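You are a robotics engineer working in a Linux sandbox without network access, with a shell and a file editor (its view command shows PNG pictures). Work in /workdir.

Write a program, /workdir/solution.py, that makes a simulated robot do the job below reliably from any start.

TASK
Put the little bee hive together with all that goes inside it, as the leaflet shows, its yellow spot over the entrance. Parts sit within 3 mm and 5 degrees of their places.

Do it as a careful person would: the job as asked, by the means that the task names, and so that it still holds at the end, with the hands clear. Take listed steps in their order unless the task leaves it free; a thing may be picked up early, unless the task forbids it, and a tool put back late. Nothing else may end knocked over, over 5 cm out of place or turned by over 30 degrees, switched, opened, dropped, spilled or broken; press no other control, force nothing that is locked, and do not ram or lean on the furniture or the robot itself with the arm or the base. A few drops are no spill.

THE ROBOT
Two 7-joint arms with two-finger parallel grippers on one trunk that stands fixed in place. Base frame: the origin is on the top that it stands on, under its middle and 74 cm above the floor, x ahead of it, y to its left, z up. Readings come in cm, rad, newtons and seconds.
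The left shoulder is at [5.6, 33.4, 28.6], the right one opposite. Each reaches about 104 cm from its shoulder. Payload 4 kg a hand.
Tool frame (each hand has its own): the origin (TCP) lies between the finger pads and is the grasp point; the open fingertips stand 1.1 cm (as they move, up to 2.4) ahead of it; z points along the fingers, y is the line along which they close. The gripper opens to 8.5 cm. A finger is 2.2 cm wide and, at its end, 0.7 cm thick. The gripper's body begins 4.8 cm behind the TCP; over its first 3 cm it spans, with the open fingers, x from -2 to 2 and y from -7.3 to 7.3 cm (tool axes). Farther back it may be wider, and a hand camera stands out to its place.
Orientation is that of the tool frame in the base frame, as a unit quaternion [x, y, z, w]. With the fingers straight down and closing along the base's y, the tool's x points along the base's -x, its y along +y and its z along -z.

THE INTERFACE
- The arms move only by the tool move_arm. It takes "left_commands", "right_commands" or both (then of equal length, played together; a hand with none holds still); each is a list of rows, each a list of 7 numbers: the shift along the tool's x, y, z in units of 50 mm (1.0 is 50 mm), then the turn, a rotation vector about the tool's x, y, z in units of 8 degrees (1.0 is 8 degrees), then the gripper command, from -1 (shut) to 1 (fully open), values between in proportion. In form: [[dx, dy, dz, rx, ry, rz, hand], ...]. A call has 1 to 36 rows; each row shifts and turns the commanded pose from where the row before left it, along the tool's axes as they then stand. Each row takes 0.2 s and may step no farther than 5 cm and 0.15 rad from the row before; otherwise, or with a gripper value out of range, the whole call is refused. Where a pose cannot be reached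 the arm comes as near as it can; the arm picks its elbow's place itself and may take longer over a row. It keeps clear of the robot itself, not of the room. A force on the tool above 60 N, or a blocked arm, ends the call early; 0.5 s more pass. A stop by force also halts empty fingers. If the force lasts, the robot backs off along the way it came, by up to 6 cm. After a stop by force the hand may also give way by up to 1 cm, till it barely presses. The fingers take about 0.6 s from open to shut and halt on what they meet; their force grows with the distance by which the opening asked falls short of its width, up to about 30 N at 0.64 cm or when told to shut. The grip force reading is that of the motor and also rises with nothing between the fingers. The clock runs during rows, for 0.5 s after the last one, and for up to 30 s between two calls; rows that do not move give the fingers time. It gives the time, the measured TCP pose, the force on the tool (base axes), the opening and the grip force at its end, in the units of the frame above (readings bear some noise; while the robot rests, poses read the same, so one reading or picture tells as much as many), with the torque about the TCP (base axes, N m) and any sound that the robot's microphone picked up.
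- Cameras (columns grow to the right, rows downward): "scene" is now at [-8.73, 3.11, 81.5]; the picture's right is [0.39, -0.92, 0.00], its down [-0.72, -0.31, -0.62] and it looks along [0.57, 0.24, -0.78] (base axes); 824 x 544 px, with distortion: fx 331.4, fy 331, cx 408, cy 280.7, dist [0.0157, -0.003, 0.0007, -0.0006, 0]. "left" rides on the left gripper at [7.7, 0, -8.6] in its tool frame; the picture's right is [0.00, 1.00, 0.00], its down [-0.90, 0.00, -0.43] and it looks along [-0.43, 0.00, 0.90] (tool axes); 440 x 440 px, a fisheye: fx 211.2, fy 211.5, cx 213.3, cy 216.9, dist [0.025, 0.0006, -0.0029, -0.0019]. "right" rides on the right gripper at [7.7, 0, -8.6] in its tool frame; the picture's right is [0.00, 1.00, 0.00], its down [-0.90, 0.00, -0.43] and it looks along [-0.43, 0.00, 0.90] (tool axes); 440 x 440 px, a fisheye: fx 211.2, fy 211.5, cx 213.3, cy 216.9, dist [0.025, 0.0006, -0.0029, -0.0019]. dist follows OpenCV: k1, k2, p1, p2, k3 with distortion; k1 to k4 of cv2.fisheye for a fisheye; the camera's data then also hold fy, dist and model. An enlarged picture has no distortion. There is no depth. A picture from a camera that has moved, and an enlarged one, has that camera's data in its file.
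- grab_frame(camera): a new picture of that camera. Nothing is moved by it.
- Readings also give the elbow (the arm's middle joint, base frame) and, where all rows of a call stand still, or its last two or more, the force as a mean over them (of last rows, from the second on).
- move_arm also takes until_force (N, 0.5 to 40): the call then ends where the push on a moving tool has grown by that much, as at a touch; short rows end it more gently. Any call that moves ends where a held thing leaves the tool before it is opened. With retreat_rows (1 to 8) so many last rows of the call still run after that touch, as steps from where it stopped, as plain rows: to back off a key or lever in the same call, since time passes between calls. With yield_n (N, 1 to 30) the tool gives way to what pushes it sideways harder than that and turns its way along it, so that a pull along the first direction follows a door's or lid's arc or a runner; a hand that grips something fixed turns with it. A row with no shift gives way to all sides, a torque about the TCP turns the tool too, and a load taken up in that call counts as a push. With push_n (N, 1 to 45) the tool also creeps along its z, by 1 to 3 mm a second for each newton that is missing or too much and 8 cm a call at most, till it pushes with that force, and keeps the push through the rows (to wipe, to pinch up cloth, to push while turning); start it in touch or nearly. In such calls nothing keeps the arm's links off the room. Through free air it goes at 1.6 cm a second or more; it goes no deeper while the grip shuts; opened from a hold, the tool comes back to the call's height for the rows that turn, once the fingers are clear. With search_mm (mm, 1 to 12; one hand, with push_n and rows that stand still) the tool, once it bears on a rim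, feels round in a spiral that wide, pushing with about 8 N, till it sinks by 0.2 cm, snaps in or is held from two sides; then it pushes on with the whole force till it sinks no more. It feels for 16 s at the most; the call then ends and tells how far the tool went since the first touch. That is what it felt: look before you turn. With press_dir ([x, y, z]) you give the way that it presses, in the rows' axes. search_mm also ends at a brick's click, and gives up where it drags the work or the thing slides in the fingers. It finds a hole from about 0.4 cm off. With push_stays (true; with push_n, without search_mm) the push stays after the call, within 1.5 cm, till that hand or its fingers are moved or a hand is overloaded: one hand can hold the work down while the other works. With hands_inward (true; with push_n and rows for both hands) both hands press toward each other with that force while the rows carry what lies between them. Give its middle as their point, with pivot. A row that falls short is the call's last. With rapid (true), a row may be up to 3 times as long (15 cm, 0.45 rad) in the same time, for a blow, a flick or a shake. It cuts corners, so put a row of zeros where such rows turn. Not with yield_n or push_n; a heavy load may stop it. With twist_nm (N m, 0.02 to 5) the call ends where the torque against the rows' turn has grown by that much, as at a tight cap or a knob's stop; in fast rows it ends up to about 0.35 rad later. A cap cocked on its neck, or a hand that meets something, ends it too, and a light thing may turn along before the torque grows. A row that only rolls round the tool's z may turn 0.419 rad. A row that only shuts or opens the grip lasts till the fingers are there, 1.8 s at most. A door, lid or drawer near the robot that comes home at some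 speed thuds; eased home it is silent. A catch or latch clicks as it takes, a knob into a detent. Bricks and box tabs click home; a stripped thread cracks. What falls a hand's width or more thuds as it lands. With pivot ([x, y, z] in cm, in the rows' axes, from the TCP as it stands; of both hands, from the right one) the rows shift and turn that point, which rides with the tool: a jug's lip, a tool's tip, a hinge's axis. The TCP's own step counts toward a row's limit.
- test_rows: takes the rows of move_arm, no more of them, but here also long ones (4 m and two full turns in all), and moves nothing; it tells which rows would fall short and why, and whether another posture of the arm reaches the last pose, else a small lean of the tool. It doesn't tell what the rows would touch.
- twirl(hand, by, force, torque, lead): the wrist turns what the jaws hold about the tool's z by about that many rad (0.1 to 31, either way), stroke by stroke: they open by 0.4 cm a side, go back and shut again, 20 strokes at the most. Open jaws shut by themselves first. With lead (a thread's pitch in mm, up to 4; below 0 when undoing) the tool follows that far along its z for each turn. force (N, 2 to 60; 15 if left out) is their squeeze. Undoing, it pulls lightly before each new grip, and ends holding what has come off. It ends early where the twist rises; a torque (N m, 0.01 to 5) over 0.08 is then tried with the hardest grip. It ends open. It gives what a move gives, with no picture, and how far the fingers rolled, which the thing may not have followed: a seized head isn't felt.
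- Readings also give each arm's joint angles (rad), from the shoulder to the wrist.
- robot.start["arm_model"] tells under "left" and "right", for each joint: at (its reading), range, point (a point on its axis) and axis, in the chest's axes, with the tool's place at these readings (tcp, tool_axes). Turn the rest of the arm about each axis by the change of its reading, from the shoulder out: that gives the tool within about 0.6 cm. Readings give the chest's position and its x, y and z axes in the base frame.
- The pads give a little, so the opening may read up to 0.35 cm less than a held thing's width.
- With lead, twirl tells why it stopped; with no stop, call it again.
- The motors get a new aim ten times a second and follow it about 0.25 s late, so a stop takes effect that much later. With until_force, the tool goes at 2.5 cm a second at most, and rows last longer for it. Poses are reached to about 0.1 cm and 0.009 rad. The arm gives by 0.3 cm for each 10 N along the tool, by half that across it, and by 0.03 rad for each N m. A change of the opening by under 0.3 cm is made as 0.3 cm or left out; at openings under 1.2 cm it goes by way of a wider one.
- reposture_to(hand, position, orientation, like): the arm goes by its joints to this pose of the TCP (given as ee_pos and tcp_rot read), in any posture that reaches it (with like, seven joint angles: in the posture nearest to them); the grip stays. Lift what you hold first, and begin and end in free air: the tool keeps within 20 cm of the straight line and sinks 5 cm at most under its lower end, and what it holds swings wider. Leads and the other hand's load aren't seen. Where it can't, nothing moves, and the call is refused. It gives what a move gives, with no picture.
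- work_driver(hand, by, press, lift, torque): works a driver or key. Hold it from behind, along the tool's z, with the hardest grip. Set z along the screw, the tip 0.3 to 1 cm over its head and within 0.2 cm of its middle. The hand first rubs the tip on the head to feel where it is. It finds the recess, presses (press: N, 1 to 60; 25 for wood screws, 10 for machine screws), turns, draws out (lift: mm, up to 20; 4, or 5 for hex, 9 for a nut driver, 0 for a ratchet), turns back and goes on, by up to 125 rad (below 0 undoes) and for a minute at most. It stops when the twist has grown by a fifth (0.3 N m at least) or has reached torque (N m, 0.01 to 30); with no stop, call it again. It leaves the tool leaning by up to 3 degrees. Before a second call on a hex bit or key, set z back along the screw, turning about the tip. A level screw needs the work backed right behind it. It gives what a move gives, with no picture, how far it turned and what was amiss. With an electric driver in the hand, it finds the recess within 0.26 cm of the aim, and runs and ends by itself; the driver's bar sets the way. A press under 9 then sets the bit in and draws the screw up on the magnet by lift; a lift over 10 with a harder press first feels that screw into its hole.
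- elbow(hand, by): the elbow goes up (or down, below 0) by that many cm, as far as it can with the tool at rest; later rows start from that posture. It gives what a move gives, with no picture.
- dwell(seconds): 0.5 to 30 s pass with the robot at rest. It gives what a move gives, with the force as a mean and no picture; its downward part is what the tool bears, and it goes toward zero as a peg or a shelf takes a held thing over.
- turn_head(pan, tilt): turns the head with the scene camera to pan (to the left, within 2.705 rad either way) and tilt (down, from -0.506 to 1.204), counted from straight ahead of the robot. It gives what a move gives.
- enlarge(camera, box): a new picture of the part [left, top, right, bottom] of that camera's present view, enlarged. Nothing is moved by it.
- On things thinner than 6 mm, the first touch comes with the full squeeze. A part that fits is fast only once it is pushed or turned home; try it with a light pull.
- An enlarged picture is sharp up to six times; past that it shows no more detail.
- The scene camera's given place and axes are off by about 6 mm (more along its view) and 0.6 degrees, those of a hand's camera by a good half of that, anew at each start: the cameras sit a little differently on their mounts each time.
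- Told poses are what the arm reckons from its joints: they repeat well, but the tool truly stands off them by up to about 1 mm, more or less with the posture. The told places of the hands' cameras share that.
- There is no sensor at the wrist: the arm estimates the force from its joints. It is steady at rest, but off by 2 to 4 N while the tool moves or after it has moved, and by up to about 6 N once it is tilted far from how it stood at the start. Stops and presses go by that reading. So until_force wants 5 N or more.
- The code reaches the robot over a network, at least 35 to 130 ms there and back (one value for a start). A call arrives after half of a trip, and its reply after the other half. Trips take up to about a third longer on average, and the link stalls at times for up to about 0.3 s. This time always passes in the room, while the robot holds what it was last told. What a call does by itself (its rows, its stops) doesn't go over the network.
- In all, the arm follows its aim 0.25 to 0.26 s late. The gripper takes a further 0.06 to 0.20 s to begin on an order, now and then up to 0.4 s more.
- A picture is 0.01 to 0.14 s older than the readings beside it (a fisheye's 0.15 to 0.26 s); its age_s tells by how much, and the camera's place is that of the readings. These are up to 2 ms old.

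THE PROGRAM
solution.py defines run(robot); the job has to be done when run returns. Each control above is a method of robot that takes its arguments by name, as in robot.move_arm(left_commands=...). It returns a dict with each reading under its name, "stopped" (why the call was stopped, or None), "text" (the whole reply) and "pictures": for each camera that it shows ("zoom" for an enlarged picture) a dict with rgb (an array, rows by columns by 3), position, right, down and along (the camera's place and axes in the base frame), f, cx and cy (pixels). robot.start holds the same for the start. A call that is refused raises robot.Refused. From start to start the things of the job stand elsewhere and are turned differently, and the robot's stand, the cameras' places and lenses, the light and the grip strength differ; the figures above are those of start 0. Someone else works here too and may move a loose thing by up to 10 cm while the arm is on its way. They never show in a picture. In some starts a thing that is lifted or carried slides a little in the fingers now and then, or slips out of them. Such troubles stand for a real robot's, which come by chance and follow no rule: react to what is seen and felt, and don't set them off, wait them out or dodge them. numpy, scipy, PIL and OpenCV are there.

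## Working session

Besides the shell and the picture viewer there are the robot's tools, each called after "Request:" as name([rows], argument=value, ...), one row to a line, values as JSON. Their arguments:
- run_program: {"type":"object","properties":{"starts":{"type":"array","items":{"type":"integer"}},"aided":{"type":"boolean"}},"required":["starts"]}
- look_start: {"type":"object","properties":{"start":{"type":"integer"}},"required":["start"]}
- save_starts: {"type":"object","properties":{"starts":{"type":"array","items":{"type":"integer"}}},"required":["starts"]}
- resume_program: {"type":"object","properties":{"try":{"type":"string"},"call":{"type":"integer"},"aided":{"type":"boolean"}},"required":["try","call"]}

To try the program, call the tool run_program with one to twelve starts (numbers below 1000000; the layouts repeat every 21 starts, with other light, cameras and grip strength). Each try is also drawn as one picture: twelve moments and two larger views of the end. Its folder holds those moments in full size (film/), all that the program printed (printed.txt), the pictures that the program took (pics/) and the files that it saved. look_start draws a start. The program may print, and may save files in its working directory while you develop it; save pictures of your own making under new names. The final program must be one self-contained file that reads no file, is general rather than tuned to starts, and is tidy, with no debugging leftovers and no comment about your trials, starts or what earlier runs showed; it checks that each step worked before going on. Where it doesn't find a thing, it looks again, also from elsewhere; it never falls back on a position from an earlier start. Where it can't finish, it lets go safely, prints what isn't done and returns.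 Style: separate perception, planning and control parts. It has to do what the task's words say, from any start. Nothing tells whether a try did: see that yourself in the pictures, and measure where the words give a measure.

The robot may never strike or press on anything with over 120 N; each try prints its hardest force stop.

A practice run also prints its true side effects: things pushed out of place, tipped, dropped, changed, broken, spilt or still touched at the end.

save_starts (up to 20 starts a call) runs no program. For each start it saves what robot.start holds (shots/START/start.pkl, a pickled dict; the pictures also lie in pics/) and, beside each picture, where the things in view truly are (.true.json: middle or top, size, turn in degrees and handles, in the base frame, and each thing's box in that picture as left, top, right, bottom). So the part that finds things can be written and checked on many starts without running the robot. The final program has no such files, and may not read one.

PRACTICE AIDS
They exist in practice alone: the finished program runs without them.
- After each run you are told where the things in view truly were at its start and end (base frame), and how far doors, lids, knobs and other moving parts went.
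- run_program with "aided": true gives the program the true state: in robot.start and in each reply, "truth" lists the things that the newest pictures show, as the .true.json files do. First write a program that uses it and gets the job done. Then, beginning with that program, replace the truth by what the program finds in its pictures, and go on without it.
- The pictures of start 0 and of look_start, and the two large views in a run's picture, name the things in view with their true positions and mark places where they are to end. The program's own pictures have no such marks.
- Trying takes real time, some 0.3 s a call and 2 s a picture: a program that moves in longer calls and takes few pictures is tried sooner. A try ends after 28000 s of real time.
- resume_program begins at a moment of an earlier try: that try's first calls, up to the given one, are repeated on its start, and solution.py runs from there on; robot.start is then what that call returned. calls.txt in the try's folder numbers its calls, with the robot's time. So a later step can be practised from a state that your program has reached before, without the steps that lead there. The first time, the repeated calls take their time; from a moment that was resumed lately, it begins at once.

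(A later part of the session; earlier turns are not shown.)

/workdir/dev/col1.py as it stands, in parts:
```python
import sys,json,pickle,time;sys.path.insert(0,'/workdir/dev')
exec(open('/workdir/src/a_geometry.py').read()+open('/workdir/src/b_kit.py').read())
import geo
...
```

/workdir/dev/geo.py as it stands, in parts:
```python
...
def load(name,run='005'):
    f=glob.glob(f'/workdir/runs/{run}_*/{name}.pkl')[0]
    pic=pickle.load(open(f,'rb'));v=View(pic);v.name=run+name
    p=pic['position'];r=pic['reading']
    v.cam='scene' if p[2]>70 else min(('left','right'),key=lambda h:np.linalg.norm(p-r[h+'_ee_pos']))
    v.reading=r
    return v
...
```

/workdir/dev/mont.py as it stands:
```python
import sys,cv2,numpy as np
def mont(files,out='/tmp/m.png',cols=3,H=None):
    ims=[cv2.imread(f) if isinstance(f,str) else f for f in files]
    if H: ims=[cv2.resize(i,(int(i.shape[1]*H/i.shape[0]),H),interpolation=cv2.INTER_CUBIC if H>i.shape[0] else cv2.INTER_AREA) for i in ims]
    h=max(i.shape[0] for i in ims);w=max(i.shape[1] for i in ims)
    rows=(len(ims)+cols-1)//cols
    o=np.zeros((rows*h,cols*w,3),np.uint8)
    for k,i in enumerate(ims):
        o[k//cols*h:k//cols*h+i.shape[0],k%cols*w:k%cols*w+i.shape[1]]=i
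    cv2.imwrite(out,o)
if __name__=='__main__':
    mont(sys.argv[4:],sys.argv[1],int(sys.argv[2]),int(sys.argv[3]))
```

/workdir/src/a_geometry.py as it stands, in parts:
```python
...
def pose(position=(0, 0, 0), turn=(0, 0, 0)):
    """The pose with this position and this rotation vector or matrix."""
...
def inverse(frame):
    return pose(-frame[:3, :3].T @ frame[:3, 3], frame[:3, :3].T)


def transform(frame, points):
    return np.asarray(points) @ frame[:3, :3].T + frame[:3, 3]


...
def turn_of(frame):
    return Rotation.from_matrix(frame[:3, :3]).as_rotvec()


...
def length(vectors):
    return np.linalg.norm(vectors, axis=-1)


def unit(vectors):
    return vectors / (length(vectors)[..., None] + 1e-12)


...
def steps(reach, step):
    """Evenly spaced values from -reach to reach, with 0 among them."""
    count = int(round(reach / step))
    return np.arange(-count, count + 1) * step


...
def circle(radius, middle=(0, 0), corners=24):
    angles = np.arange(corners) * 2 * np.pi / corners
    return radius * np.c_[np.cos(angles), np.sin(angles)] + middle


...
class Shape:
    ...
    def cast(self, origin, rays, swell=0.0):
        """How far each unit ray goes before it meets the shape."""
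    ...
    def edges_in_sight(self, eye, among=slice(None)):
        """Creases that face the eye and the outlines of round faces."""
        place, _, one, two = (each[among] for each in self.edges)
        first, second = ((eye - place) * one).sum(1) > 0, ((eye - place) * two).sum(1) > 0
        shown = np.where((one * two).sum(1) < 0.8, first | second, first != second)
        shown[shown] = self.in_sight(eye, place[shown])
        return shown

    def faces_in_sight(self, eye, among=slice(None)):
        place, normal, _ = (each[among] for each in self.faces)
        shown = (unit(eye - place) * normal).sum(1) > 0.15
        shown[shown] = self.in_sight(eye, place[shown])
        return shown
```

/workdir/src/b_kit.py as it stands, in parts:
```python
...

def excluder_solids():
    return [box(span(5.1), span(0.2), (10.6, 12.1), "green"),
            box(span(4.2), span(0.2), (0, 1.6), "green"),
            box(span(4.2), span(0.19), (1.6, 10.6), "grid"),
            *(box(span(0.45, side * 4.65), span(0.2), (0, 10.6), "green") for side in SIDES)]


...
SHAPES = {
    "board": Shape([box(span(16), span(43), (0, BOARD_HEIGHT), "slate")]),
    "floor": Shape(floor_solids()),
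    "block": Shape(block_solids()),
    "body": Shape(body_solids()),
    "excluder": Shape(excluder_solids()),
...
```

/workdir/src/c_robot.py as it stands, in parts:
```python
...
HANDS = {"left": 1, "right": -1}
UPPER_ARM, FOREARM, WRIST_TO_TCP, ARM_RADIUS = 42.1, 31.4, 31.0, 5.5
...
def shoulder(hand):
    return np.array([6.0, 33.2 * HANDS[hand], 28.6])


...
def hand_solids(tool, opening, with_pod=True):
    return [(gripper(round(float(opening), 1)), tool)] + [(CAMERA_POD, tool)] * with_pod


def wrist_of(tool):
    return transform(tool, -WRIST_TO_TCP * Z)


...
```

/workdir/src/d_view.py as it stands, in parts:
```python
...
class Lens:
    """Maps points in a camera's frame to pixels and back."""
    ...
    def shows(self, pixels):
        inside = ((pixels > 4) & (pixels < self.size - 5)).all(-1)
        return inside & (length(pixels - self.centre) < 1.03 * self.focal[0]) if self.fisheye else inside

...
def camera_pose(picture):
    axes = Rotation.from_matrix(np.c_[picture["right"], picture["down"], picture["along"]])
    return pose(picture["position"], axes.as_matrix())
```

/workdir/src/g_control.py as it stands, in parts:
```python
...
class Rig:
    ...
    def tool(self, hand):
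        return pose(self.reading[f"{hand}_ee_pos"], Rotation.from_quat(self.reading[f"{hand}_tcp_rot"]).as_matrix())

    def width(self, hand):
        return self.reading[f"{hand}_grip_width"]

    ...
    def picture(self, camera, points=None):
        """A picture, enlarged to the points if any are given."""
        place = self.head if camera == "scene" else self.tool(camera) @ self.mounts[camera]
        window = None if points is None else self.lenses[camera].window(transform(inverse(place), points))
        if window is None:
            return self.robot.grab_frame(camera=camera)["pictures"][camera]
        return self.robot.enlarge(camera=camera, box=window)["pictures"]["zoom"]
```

View /tmp/m.png

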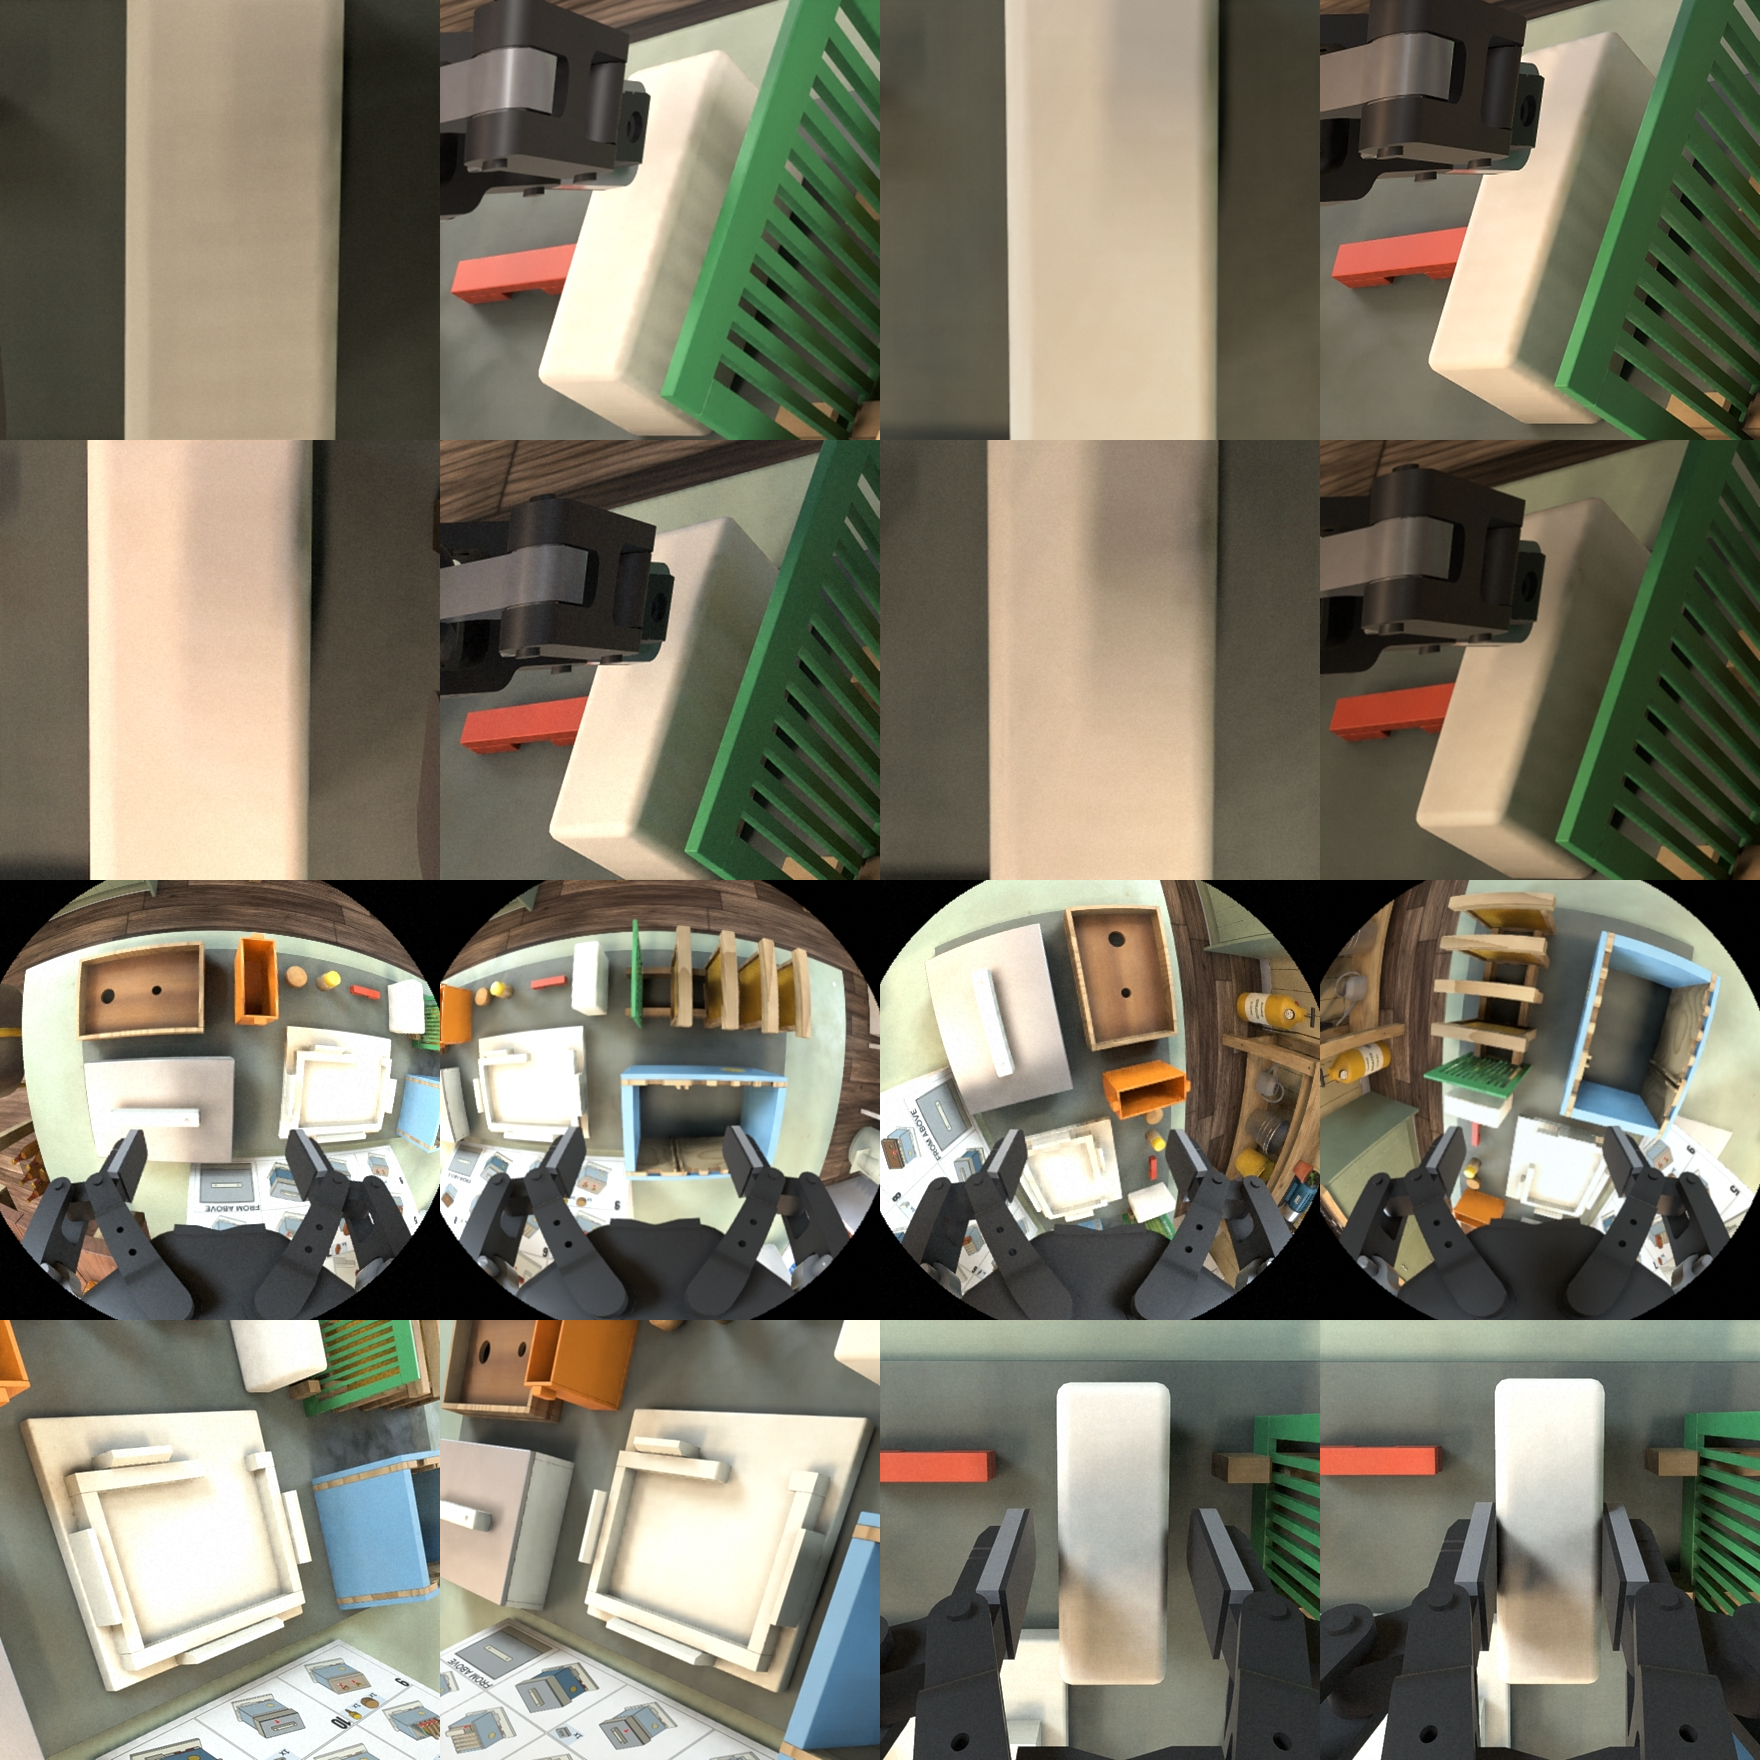

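View /tmp/m2.png

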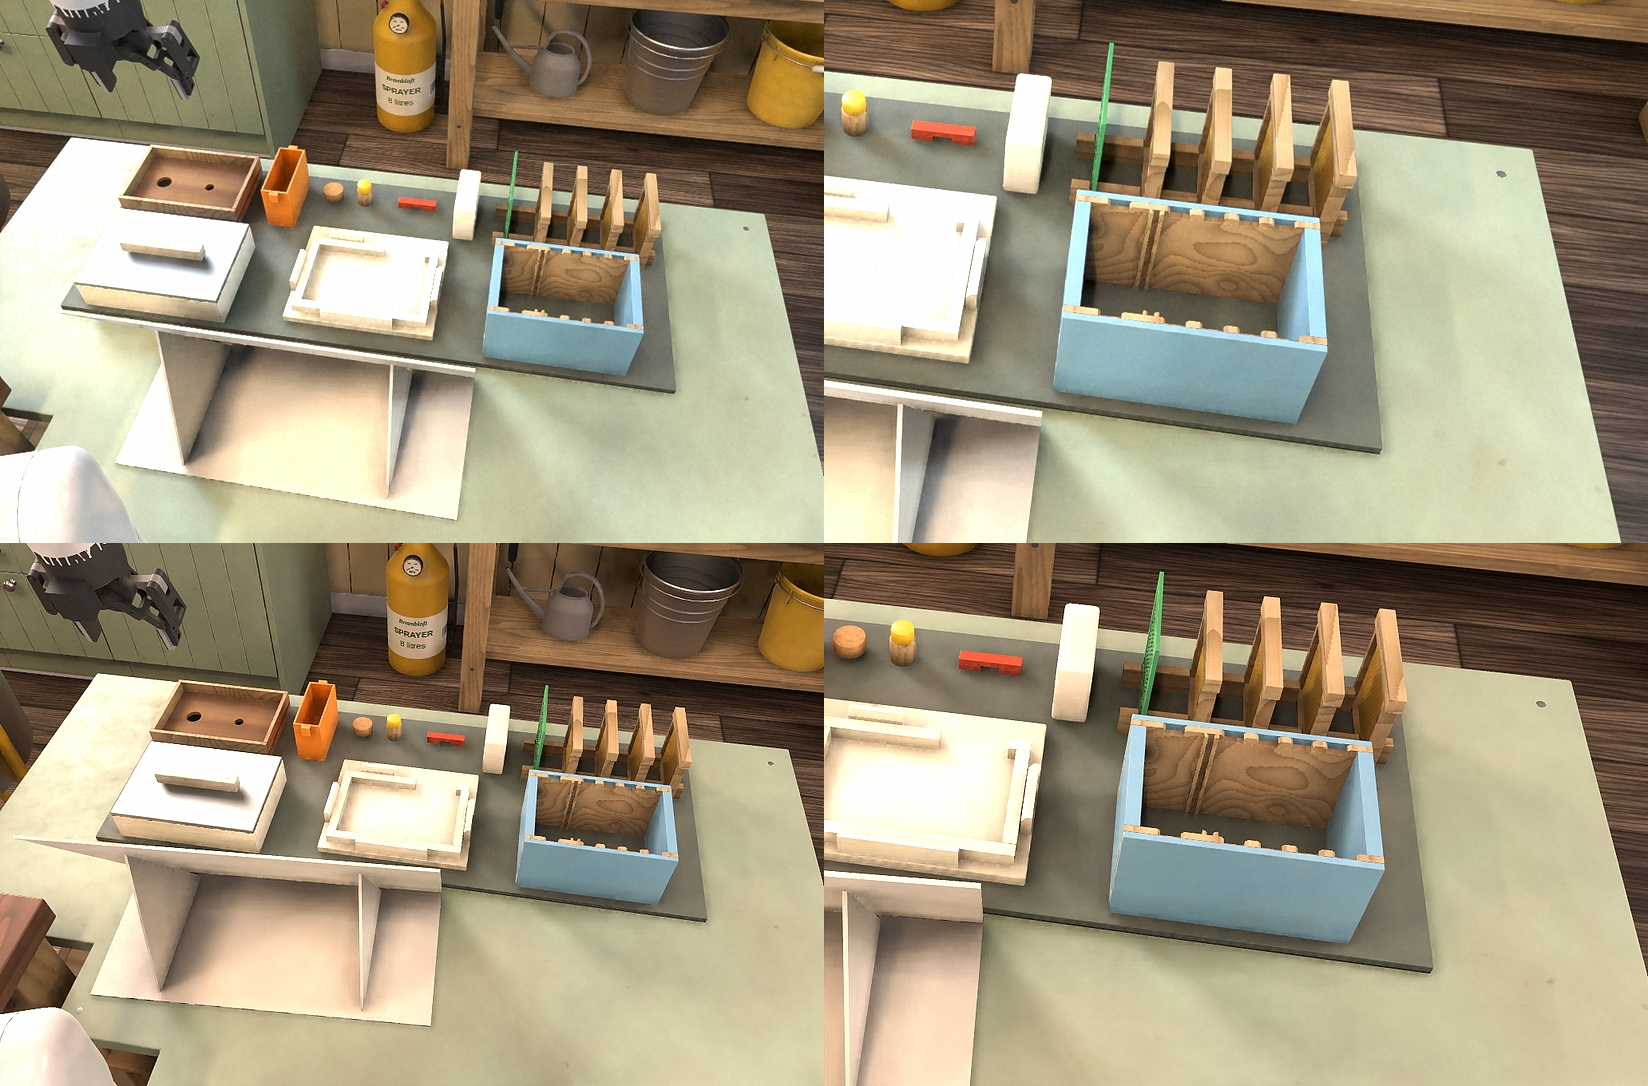

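```bash
cd /workdir/src; cat > e_percept.py <<'EOF'


# For each material: the ranges of hue (degrees), saturation and brightness.
COLOURS = {
    "blue": ((175, 230), (0.14, 1), (0.1, 1)),
    "green": ((95, 170), (0.33, 1), (0.08, 1)),
    "red": ((-12, 16), (0.52, 1), (0.2, 1)),
    "orange": ((10, 40), (0.72, 1), (0.1, 1)),
    "yellow": ((38, 64), (0.5, 1), (0.3, 1)),
    "wood": ((12, 44), (0.27, 0.75), (0.15, 1)),
    "wax": ((22, 50), (0.55, 1), (0.08, 1)),
    "cream": ((-180, 180), (0, 0.33), (0.55, 1)),
    "white": ((-180, 180), (0, 0.3), (0.6, 1)),
    "tin": ((-180, 180), (0, 0.3), (0.35, 1)),
    "slate": ((-180, 180), (0, 0.25), (0.12, 0.55)),
    "hole": ((-180, 180), (0, 1), (0, 0.25)),
}
COLOURS["grid"] = COLOURS["green"]
WAYS = 8  # edge directions that are told apart


@dataclass(eq=False)
class Thing:
    kind: str
    pose: np.ndarray

    @property
    def shape(self):
        return SHAPES[self.kind]

    @property
    def middle(self):
        return transform(self.pose, self.shape.middle)

    @property
    def corners(self):
        return transform(self.pose, self.shape.corners)


def solids_of(things):
    return [(thing.shape, thing.pose) for thing in things]


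def interpolate(image, pixels):
    grid = pixels.reshape(len(pixels), -1, 2).astype(np.float32)
    values = cv2.remap(image, grid, None, cv2.INTER_LINEAR, borderMode=cv2.BORDER_REPLICATE)
    return values.reshape(pixels.shape[:-1] + image.shape[2:])


class View:
    """A picture, the place that it was taken from and the robot's own parts that may be in it."""

    def __init__(self, picture, camera, place, solids, limbs):
        self.rgb, self.lens, self.camera = picture["rgb"], Lens(picture), camera
        self.place, self.solids, self.limbs = place, solids, limbs
        self.maps = {}

    def project(self, points):
        return self.lens.pixels(transform(inverse(self.place), points))

    def scale(self, point):
        """Pixels to a cm at a point."""
        return self.lens.focal[0] / length(point - self.place[:3, 3])

    def depth(self, rays, solids):
        """How far rays from the camera go before they meet the solids or the robot."""
        eye, depth = self.place[:3, 3], np.full(len(rays), np.inf)
        for swell, some in ((0.0, solids), (0.15, self.solids)):
            for shape, frame in some:
                depth = np.minimum(depth, shape.cast(transform(inverse(frame), eye), rays @ frame[:3, :3], swell))
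        balls = self.limbs - eye
        along = rays @ balls.T
        met = (along > 0) & ((balls ** 2).sum(1) - along ** 2 < ARM_RADIUS ** 2)
        return np.minimum(depth, np.where(met, along, np.inf).min(1, initial=np.inf))

    def sees(self, points, solids):
        rays = points - self.place[:3, 3]
        shown = self.lens.shows(self.project(points))
        shown[shown] = self.depth(unit(rays[shown]), solids) > length(rays[shown]) - 0.1
        return shown

    def edges_of(self, thing, others):
        """The places and directions of the thing's edge points that are in sight."""
        shown = thing.shape.edges_in_sight(transform(inverse(thing.pose), self.place[:3, 3]))
        places, ways = transform(thing.pose, thing.shape.edges[0][shown]), thing.shape.edges[1][shown]
        shown = self.sees(places, solids_of(other for other in others if other is not thing))
        return places[shown], ways[shown] @ thing.pose[:3, :3].T

    @cached_property
    def smooth(self):
        return cv2.GaussianBlur(np.log(self.rgb.astype(np.float32) + 25), (0, 0), 0.7)

    def colour_map(self, material):
        """How well each pixel's colour goes with a material, from 0 to 1."""
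        if material not in self.maps:
            hsv = cv2.cvtColor(cv2.blur(self.rgb, (3, 3)).astype(np.float32) / 255, cv2.COLOR_RGB2HSV)
            (first, last), *ranges = COLOURS[material]
            off_hue = np.abs((hsv[..., 0] - (first + last) / 2 + 180) % 360 - 180) - (last - first) / 2
            fit = np.clip(1 - off_hue / 8, 0, 1)
            for channel, (low, high) in zip((1, 2), ranges):
                fit *= np.clip(1 - np.maximum(low - hsv[..., channel], hsv[..., channel] - high) / 0.1, 0, 1)
            self.maps[material] = fit
        return self.maps[material]

    def edge_maps(self, slack):
        """For each direction, how strong an edge lies within some pixels of each pixel."""
        slack = int(np.clip(round(slack), 1, 16))
        if slack not in self.maps:
            across, down = (cv2.Sobel(self.smooth, cv2.CV_32F, *order) / 8 for order in ((1, 0), (0, 1)))
            disc = cv2.getStructuringElement(cv2.MORPH_ELLIPSE, (slack | 1, slack | 1))
            maps = []
            for angle in np.arange(WAYS) * np.pi / WAYS:
                step = length(down * np.cos(angle) - across * np.sin(angle))
                drift = length(across * np.cos(angle) + down * np.sin(angle))
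                strength = np.maximum(step - 1.5 * drift, 0).astype(np.float32)
                strength = strength ** 2 / (strength ** 2 + 0.05 ** 2)
                maps.append(cv2.GaussianBlur(cv2.dilate(strength, disc), (0, 0), slack / 2.5))
            self.maps[slack] = np.array(maps)
        return self.maps[slack]

    def depth_map(self, solids):
        """The depth of the solids and the robot at every fourth pixel."""
        width, height = self.lens.size
        pixels = np.stack(np.meshgrid(np.arange(1.5, width + 1, 4), np.arange(1.5, height + 1, 4)), -1)
        rays = self.lens.rays(pixels.reshape(-1, 2)) @ self.place[:3, :3].T
        return self.depth(rays, solids).reshape(pixels.shape[:2])

    def steps_across(self, places, ways, reach):
        """For each edge point: its normal in the picture, and where and how strong the steps of colour along it are."""
        pixels = self.project(places)
        along = unit(self.project(places + 0.02 * ways) - pixels)
        normals = along[:, ::-1] * (-1, 1)
        offsets = steps(int(reach) + 1, 0.5)
        line = pixels[:, None] + normals[:, None] * offsets[:, None]
        colours = sum(interpolate(self.smooth, line + along[:, None] * k) for k in (-2, 0, 2)) / 3
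        slope = length(colours[:, 2:] - colours[:, :-2])
        before, here, after = slope[:, :-2], slope[:, 1:-1], slope[:, 2:]
        peak = (here > before) & (here >= after) & (here > 0.02)
        where = offsets[2:-2] + 0.25 * (before - after) / np.minimum(before - 2 * here + after, -1e-6)
        strength = np.where(peak, here / (here + 0.08), 0) ** 2
        best = np.argsort(-strength, axis=1)[:, :6]
        return normals, np.take_along_axis(where * peak, best, 1), np.take_along_axis(strength, best, 1)


# ------------------------------------------------------------------------ fitting edges

@dataclass
class Freedom:
    """Things or views that move as one: how far along and about the axes of a frame they may be off."""
    members: list
    frame: np.ndarray
    spread: tuple
    moved: np.ndarray = field(default_factory=lambda: np.zeros(6))


def standing(things, shift=0.5, rise=0.05):
    return Freedom(things, pose(things[0].middle), (shift, shift, rise, 0.003, 0.003, shift / 8))


def unbound(thing):
    return Freedom([thing], pose(thing.middle), (0.4, 0.4, 0.4, 0.05, 0.05, 0.05))


def gripped(thing, tool):
    return Freedom([thing], tool, (0.3, 0.12, 0.3, 0.015, 0.05, 0.015))


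def fit(views, freedoms, scenery, blurs=(0.2, 0.1, 0.05), mounts=None):
    """Moves the free things until their edges lie on those in the views.

    Each view may be a little off, too. With mounts, a dict of corrections by camera, these are fitted as well.
    """
    wobbles = [Freedom([view], view.place, (0.05,) * 3 + (0.001 if view.camera == "scene" else 0.002,) * 3)
               for view in views]
    seats = {camera: Freedom([], np.eye(4), (0.8,) * 3 + (0.012,) * 3) for camera in mounts or ()}
    unknowns = [*freedoms, *wobbles, *seats.values()]
    columns = {id(unknown): 6 * k + np.arange(6) for k, unknown in enumerate(unknowns)}
    firmness = 1 / np.concatenate([unknown.spread for unknown in unknowns]) ** 2
    state, motion = np.zeros(len(firmness)), lambda values: pose(values[:3], values[3:])
    for blur in blurs:
        readings = []
        for view, wobble in zip(views, wobbles):
            cameras = [wobble] + ([seats[view.camera]] if seats else [])
            for freedom in freedoms:
                for thing in freedom.members:
                    places, ways = view.edges_of(thing, scenery)
                    if len(places) < 6:
                        continue
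                    scale = view.scale(places.mean(0))
                    normals, where, strength = view.steps_across(places, ways, max(3, 3 * blur * scale))
                    pixels = view.project(places)
                    pull = np.stack([((view.project(places + 1e-3 * axis) - pixels) * normals).sum(1) * 1e3
                                     for axis in (X, Y, Z)], 1)
                    rates = np.hstack([twist_rates(freedom.frame, places, pull)]
                                      + [-twist_rates(view.place, places, pull)] * len(cameras))
                    slots = np.concatenate([columns[id(unknown)] for unknown in (freedom, *cameras)])
                    readings.append((slots, rates, where, strength, max(0.8, blur * scale)))
        change = np.zeros(len(state))
        for _ in range(8):
            normal, right = np.diag(firmness), -firmness * (state + change)
            for slots, rates, where, strength, width in readings:
                miss = where - (rates @ change[slots])[:, None]
                share = strength * np.exp(-0.5 * (miss / width) ** 2)
                share /= (share.sum(1, keepdims=True) + 0.1) * 5 * width ** 2
                normal[np.ix_(slots, slots)] += rates.T @ (rates * share.sum(1, keepdims=True))
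                right[slots] += rates.T @ (share * miss).sum(1)
            change += np.linalg.solve(normal, right)
        state += change
        for freedom in freedoms:
            step = freedom.frame @ motion(change[columns[id(freedom)]]) @ inverse(freedom.frame)
            for thing in freedom.members:
                thing.pose = step @ thing.pose
        for view, wobble in zip(views, wobbles):
            view.place = view.place @ motion(change[columns[id(wobble)]])
        for camera, seat in seats.items():
            step = motion(change[columns[id(seat)]])
            mounts[camera] = mounts[camera] @ step
            for view in views:
                view.place = view.place @ step if view.camera == camera else view.place


def twist_rates(frame, places, pull):
    """How fast edge points move in the picture with a shift and a turn in the frame's axes."""
    pull = pull @ frame[:3, :3]
    return np.c_[pull, np.cross(transform(inverse(frame), places), pull)]


def evidence(views, thing, scenery):
    """How well the views bear out that the thing is where it is thought to be, from 0 to 1."""
    met, colours = [], []
    for view in views:
        places, ways = view.edges_of(thing, scenery)
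        if len(places) < 6:
            continue
        _, where, strength = view.steps_across(places, ways, 5)
        width = max(1.0, 0.06 * view.scale(thing.middle))
        met.append((np.minimum(strength / 0.15, 1) * np.exp(-0.5 * (where / width) ** 2)).max(1))
        shown = thing.shape.faces_in_sight(transform(inverse(thing.pose), view.place[:3, 3]))
        places, materials = transform(thing.pose, thing.shape.faces[0][shown]), thing.shape.faces[2][shown]
        shown = view.sees(places, solids_of(other for other in scenery if other is not thing))
        for material in set(materials[shown]):
            colours.append(interpolate(view.colour_map(material), view.project(places[shown & (materials == material)])))
    if sum(map(len, met)) < 15 or not colours:
        return 0.0
    return float(np.concatenate(met).mean() * np.sqrt(np.concatenate(colours).mean()))


# ------------------------------------------------------------------------ searching

SIGHT_LINES = np.array([way for way in product(range(-2, 3), repeat=3) if max(map(abs, way)) == 2], float)


@lru_cache(maxsize=None)
def sketch(kind):
    """A few edge and face points of a kind, and which of them show from each of SIGHT_LINES."""
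    shape = SHAPES[kind]
    edges = np.random.default_rng(0).permutation(len(shape.edges[0]))[:220]
    faces = np.arange(110)
    eyes = shape.middle + 60 * unit(SIGHT_LINES + (0.03, 0.02, 0.01))
    return (edges, np.array([shape.edges_in_sight(eye, edges) for eye in eyes]),
            faces, np.array([shape.faces_in_sight(eye, faces) for eye in eyes]))


class Search:
    """Scores many poses of one kind of thing at once, by colour and by edges."""

    def __init__(self, views, kind, scenery):
        self.views, self.kind, self.shape = views, kind, SHAPES[kind]
        self.depths = [view.depth_map(solids_of(thing for thing in scenery if thing.kind != "board"))
                       for view in views]

    def scores(self, poses, slack):
        """With no slack given, by colour alone."""
        edges, edges_shown, faces, faces_shown = sketch(self.kind)
        sums, counts = np.zeros((2, len(poses))), np.zeros((2, len(poses)))
        for view, depth in zip(self.views, self.depths):
            local = (inverse(view.place) @ poses).astype(np.float32)
            turns, shifts = local[:, :3, :3], local[:, :3, 3]
            eyes = -np.einsum("kij,ki->kj", turns, shifts) - self.shape.middle
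            lines = (eyes @ unit(SIGHT_LINES).T).argmax(1)

            def sample(places, shown):
                which, index = np.nonzero(shown[lines])
                points = (turns @ places.T.astype(np.float32))[which, :, index] + shifts[which]
                pixels = view.lens.pixels(points)
                cells = np.clip(pixels + 0.5, 0, view.lens.size - 1).astype(int)
                gap = depth[cells[:, 1] // 4, cells[:, 0] // 4] - length(points)
                free = view.lens.shows(pixels) & (gap > -0.3)
                return which[free], index[free], points[free], pixels[free], cells[free], gap[free] > 0.3

            def add(row, which, values):
                sums[row] += np.bincount(which, values, len(poses))
                counts[row] += np.bincount(which, minlength=len(poses))

            which, index, _, _, cells, own = sample(self.shape.faces[0][faces], faces_shown)
            materials, material = np.unique(self.shape.faces[2][faces], return_inverse=True)
            maps = np.array([view.colour_map(name) for name in materials])
            add(0, which, own * maps[material[index], cells[:, 1], cells[:, 0]])
            if slack:
                which, index, points, pixels, cells, own = sample(self.shape.edges[0][edges], edges_shown)
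                ways = (turns @ self.shape.edges[1][edges].T.astype(np.float32))[which, :, index]
                along = view.lens.pixels(points + 0.2 * ways) - pixels
                way = np.round(np.arctan2(along[:, 1], along[:, 0]) * WAYS / np.pi).astype(int) % WAYS
                maps = view.edge_maps(slack * view.scale(poses[0, :3, 3]))
                add(1, which, own * maps[way, cells[:, 1], cells[:, 0]])
        colour, edge = sums / (counts + 8)
        return np.sqrt(colour) * edge if slack else colour

    def best(self, poses, slack, count, apart=0.0):
        """The best poses, each some way off the better ones."""
        scores = np.concatenate([self.scores(poses[k:k + 3000], slack) for k in range(0, len(poses), 3000)])
        poses = poses[np.argsort(-scores)[:count * 60 if apart else count]]
        marks = poses[:, :3] @ np.c_[self.shape.middle + self.shape.radius * np.c_[X, Y].T, (1, 1)].T
        kept, left = [], np.ones(len(poses), bool)
        while apart and left.any() and len(kept) < count:
            kept.append(left.argmax())
            left &= np.linalg.norm(marks - marks[kept[-1]], axis=1).max(1) > apart
        return poses[kept] if apart else poses

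    def around(self, poses, shifts, turns):
        """Each pose with every shift and every turn about the thing's middle."""
        middles = poses[:, :3, :3] @ self.shape.middle + poses[:, :3, 3]
        result = np.tile(np.eye(4), (len(poses), len(turns), len(shifts), 1, 1))
        matrices = Rotation.from_rotvec(turns).as_matrix() @ poses[:, None, :3, :3]
        result[..., :3, :3] = matrices[:, :, None]
        result[..., :3, 3] = (middles[:, None] - matrices @ self.shape.middle)[:, :, None] + shifts
        return result.reshape(-1, 4, 4)

    def narrow(self, poses, reach, axes=(X, Y, Z), count=1):
        """The best poses within reach of the given ones, shifted along two axes and turned about a third."""
        while reach > 0.25:
            step = reach / 3
            shifts = np.array([a * axes[0] + b * axes[1] for a, b in product(steps(reach, step), repeat=2)])
            turns = np.outer(steps(reach, step) / max(self.shape.radius, 3), axes[2])
            poses = self.best(self.around(poses, shifts, turns), step, count, apart=reach)
            reach = step
        return poses
EOF
cat > /workdir/dev/p1.py <<'EOF'
import sys,pickle,time;sys.path.insert(0,'/workdir/dev')
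exec(''.join(open('/workdir/src/'+f).read() for f in['a_geometry.py','b_kit.py','c_robot.py','d_view.py','e_percept.py']))
from mont import mont
np.set_printoptions(precision=2,suppress=True,linewidth=170)
OFF=[('board',0,0,0),('body',-8.5,-27,.9),('floor',-4.75,0,.9),('roof',-8,29,.9),('crown',9,32,.9),('feeder',9,16,.9),('fondant',10,-12.5,.9),('excluder',8.5,-19,.9)]+[('frame',8.5,y,.9) for y in(-24,-29,-34,-39)]+[('block',11.5,-4.5,.9),('plug',11.5,4,1.1),('cork',11.5,9.2,.9)]
def mkview(pic,cam,r):
    tools={h:pose(r[h+'_ee_pos'],Rotation.from_quat(r[h+'_tcp_rot']).as_matrix()) for h in HANDS}
    solids=[s for h in HANDS for s in hand_solids(tools[h],r[h+'_grip_width'],h!=cam)]
    limbs=np.concatenate([np.linspace(r[h+'_elbow'],e,10) for h in HANDS for e in(shoulder(h),wrist_of(tools[h]))])
    v=View(pic,cam,camera_pose(pic),solids,limbs);v.tools=tools;return v
def L(s):
    d=pickle.load(open(f'/workdir/runs/011_start{s}/log.pkl','rb'));V=[]
    for e in d['log']:
        e['pic']['rgb']=cv2.imdecode(e['pic']['rgb'],1);v=mkview(e['pic'],e['cam'],e['reading']);v.tag=e['tag'];V.append(v)
    return V,[Thing(k,pose(d['O']+(x,y,z))) for k,x,y,z in OFF]
def draw(view,things,scale=1,scenery=None):
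    im=cv2.resize(view.rgb[...,::-1],None,fx=scale,fy=scale,interpolation=cv2.INTER_CUBIC)
    for t in things:
        P,_=view.edges_of(t,scenery or things)
        for u in (view.project(P)+.5)*scale-.5: cv2.circle(im,tuple((u*16).round().astype(int)),12,(255,0,255),-1,cv2.LINE_AA,4)
    return im
def rest(search,area,h):
    shape=search.shape;step=np.clip(shape.radius/4,.7,2.5)
    xs,ys=[np.arange(a,b,step) for a,b in area]
    shifts=np.array([(x,y,h) for x in xs for y in ys])
    n=1 if search.kind in('cork','plug') else int(np.clip(2*np.pi*shape.radius/step/1.2,12,60))//4*4
    turns=np.outer(np.arange(n)*2*np.pi/n,Z)
    P=search.around(np.eye(4)[None],shifts,turns)
    P=search.best(P,None,4000)
    P=search.best(P,step,12,apart=step*1.5)
    return search.narrow(P,step,count=5)
if __name__=='__main__':
  for s in map(int,sys.argv[1:]):
    V,T=L(s);views=[V[1]];found=[];print('start',s)
    for t in T:
        t0=time.time();S=Search(views,t.kind,found)
        if t.kind=='board': P=rest(S,((45,80),(-15,40)),0)
        else: c=found[0].middle;P=rest(S,((c[0]-20,c[0]+20),(c[1]-48,c[1]+48)),.9)
        C=[];t1=time.time()
        for p in P:
            c=Thing(t.kind,p);pl=views[0].place;fit(views,[standing([c])],found+[c]);C.append((evidence(views,c,found),c));views[0].place=pl
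        C.sort(key=lambda c:-c[0]);found.append(C[0][1])
        tt=min([x for x in T if x.kind==t.kind],key=lambda x:length(x.middle-C[0][1].middle))
        print(' %-8s %.1f %.1f'%(t.kind,t1-t0,time.time()-t1),' | '.join('%.2f %s %.0f'%(e,(c.middle-tt.middle)[:2].round(1),np.degrees(turn_of(c.pose)[2])) for e,c in C[:4]))
EOF
cd ../dev; python3 p1.py 13 16
```

```text
start 13
 board    1.8 0.0 0.46 [ 1.8 -0.5] 180 | 0.45 [ 1.8 -0.5] 180 | 0.40 [ 1.4 -0.5] 180 | 0.39 [  1.8 -24.2] -0
 body     0.9 0.1 0.85 [ 1.5 -0.2] -0 | 0.85 [ 1.5 -0.2] -0 | 0.85 [ 1.5 -0.2] -0 | 0.84 [ 1.5 -0.2] -0
 floor    0.5 0.1 0.71 [ 1.9 -0.1] -0 | 0.71 [ 1.9 -0.1] -0 | 0.71 [ 1.9 -0.1] -0 | 0.71 [ 1.9 -0.1] -0
 roof     0.5 0.0 0.81 [2.  0.1] -0 | 0.81 [2.  0.1] -0 | 0.81 [2.  0.1] 180 | 0.81 [2.  0.1] 180
 crown    0.5 0.1 0.84 [2.3 0.2] 0 | 0.84 [2.3 0.2] 0 | 0.84 [2.3 0.2] 0 | 0.83 [2.3 0.2] 0
 feeder   1.2 0.0 0.83 [2.4 0.2] -0 | 0.83 [2.5 0.2] -0 | 0.83 [2.5 0.2] -0 | 0.83 [2.5 0.2] 180
 fondant  0.7 0.0 0.77 [ 2.4 -0.2] 180 | 0.76 [ 2.5 -0.2] 180 | 0.76 [ 2.6 -0.2] 180 | 0.70 [ 3.3 -0.1] 179
 excluder 0.7 0.0 0.87 [ 2.4 -0.2] -1 | 0.85 [ 2.9 -0.2] -1 | 0.83 [ 1.6 -0.2] -1 | 0.82 [ 0.7 -0.2] -1
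 frame    0.7 0.0 0.83 [ 2.5 -0.6] 0 | 0.83 [ 2.4 -0.6] 0 | 0.83 [ 2.4 -0.6] -180 | 0.82 [ 2.3 -0.6] -180
 frame    0.4 0.1 0.77 [ 2.5 -0.5] -180 | 0.77 [ 2.4 -0.5] 0 | 0.76 [ 2.5 -0.5] 0 | 0.76 [ 2.4 -0.5] 0
 frame    0.4 0.0 0.80 [ 2.3 -0.4] 0 | 0.80 [ 2.5 -0.4] 0 | 0.80 [ 2.4 -0.4] 0 | 0.80 [ 2.4 -0.4] 0
 frame    0.4 0.1 0.84 [ 2.5 -0.3] -0 | 0.84 [ 2.3 -0.3] -0 | 0.84 [ 2.4 -0.3] -0 | 0.84 [ 2.5 -0.3] -0
 block    1.1 0.0 0.96 [ 2.5 -0.1] -180 | 0.96 [ 2.5 -0.1] 180 | 0.96 [ 2.5 -0.2] 180 | 0.95 [ 2.5 -0.1] 0
 plug     0.2 0.0 0.83 [  1.8 -44. ] 0 | 0.72 [2.8 0.1] -13 | 0.71 [2.8 0.1] 4 | 0.52 [ 1.6 -0.1] 13
 cork     0.3 0.0 0.98 [9.9 8.3] 9 | 0.86 [2.7 0.1] 9 | 0.86 [2.7 0.1] -13 | 0.86 [2.6 0.1] -9
start 16
 board    1.6 0.0 0.37 [0.1 0.4] 180 | 0.37 [0.1 0.5] 180 | 0.37 [0.  0.5] 180 | 0.36 [0.2 0.5] 180
 body     0.6 0.1 0.85 [-0.3  0.6] 0 | 0.85 [-0.3  0.6] 0 | 0.84 [-0.3  0.7] 0 | 0.84 [-0.3  0.6] 0
 floor    0.5 0.1 0.78 [-0.2  0.8] 0 | 0.78 [-0.2  0.8] 0 | 0.78 [-0.2  0.8] 0 | 0.78 [-0.2  0.8] 0
 roof     0.5 0.0 0.83 [-0.   1.1] 0 | 0.83 [-0.   1.1] 0 | 0.83 [-0.   1.1] 0 | 0.83 [-0.   1.1] -180
 crown    0.7 0.1 0.87 [0.1 1.2] 0 | 0.87 [0.2 1.2] 0 | 0.87 [0.2 1.2] 0 | 0.87 [0.2 1.2] 0
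 feeder   1.0 0.1 0.88 [0.3 1.1] 0 | 0.87 [0.4 1.1] -180 | 0.87 [0.4 1.1] 0 | 0.87 [0.4 1.1] 0
 fondant  0.7 0.0 0.59 [-12.5   7. ] -90 | 0.59 [-12.5   7. ] -90 | 0.59 [-12.5   7. ] 90 | 0.53 [-12.6  18.1] 90
 excluder 0.9 0.1 0.86 [0.4 0.7] 0 | 0.85 [0.8 0.7] -0 | 0.66 [3.8 0.8] -4 | 0.65 [4.6 0.7] -4
 frame    0.4 0.1 0.84 [0.3 0.5] 0 | 0.83 [0.3 0.5] -180 | 0.83 [0.4 0.5] 0 | 0.83 [ 0.3 -4.6] -180
 frame    0.4 0.1 0.85 [0.3 0.5] -180 | 0.85 [0.3 0.5] 0 | 0.83 [ 0.3 -9.6] -180 | 0.83 [ 0.3 -9.6] 0
 frame    0.4 0.1 0.83 [0.2 0.4] -180 | 0.83 [0.3 0.4] -180 | 0.83 [0.3 0.4] -180 | 0.83 [0.3 0.4] 0
 frame    0.4 0.1 0.87 [0.4 0.6] 0 | 0.84 [ 0.1 -9.5] 0 | 0.80 [-0.5  0.7] 0 | 0.66 [-2.   0.6] -178
 block    1.1 0.0 0.96 [0.3 0.8] 180 | 0.96 [0.3 0.9] 180 | 0.96 [0.3 0.8] -0 | 0.96 [0.3 0.9] 0
 plug     0.2 0.0 0.72 [0.6 1. ] -13 | 0.72 [0.7 1. ] -13 | 0.70 [0.6 1. ] 4 | 0.47 [-0.4  0.9] 0
 cork     0.2 0.0 0.93 [0.5 1. ] 13 | 0.91 [0.5 1.1] -9 | 0.84 [  8.4 -41.9] 0 | 0.77 [8.4 5.8] -9
```

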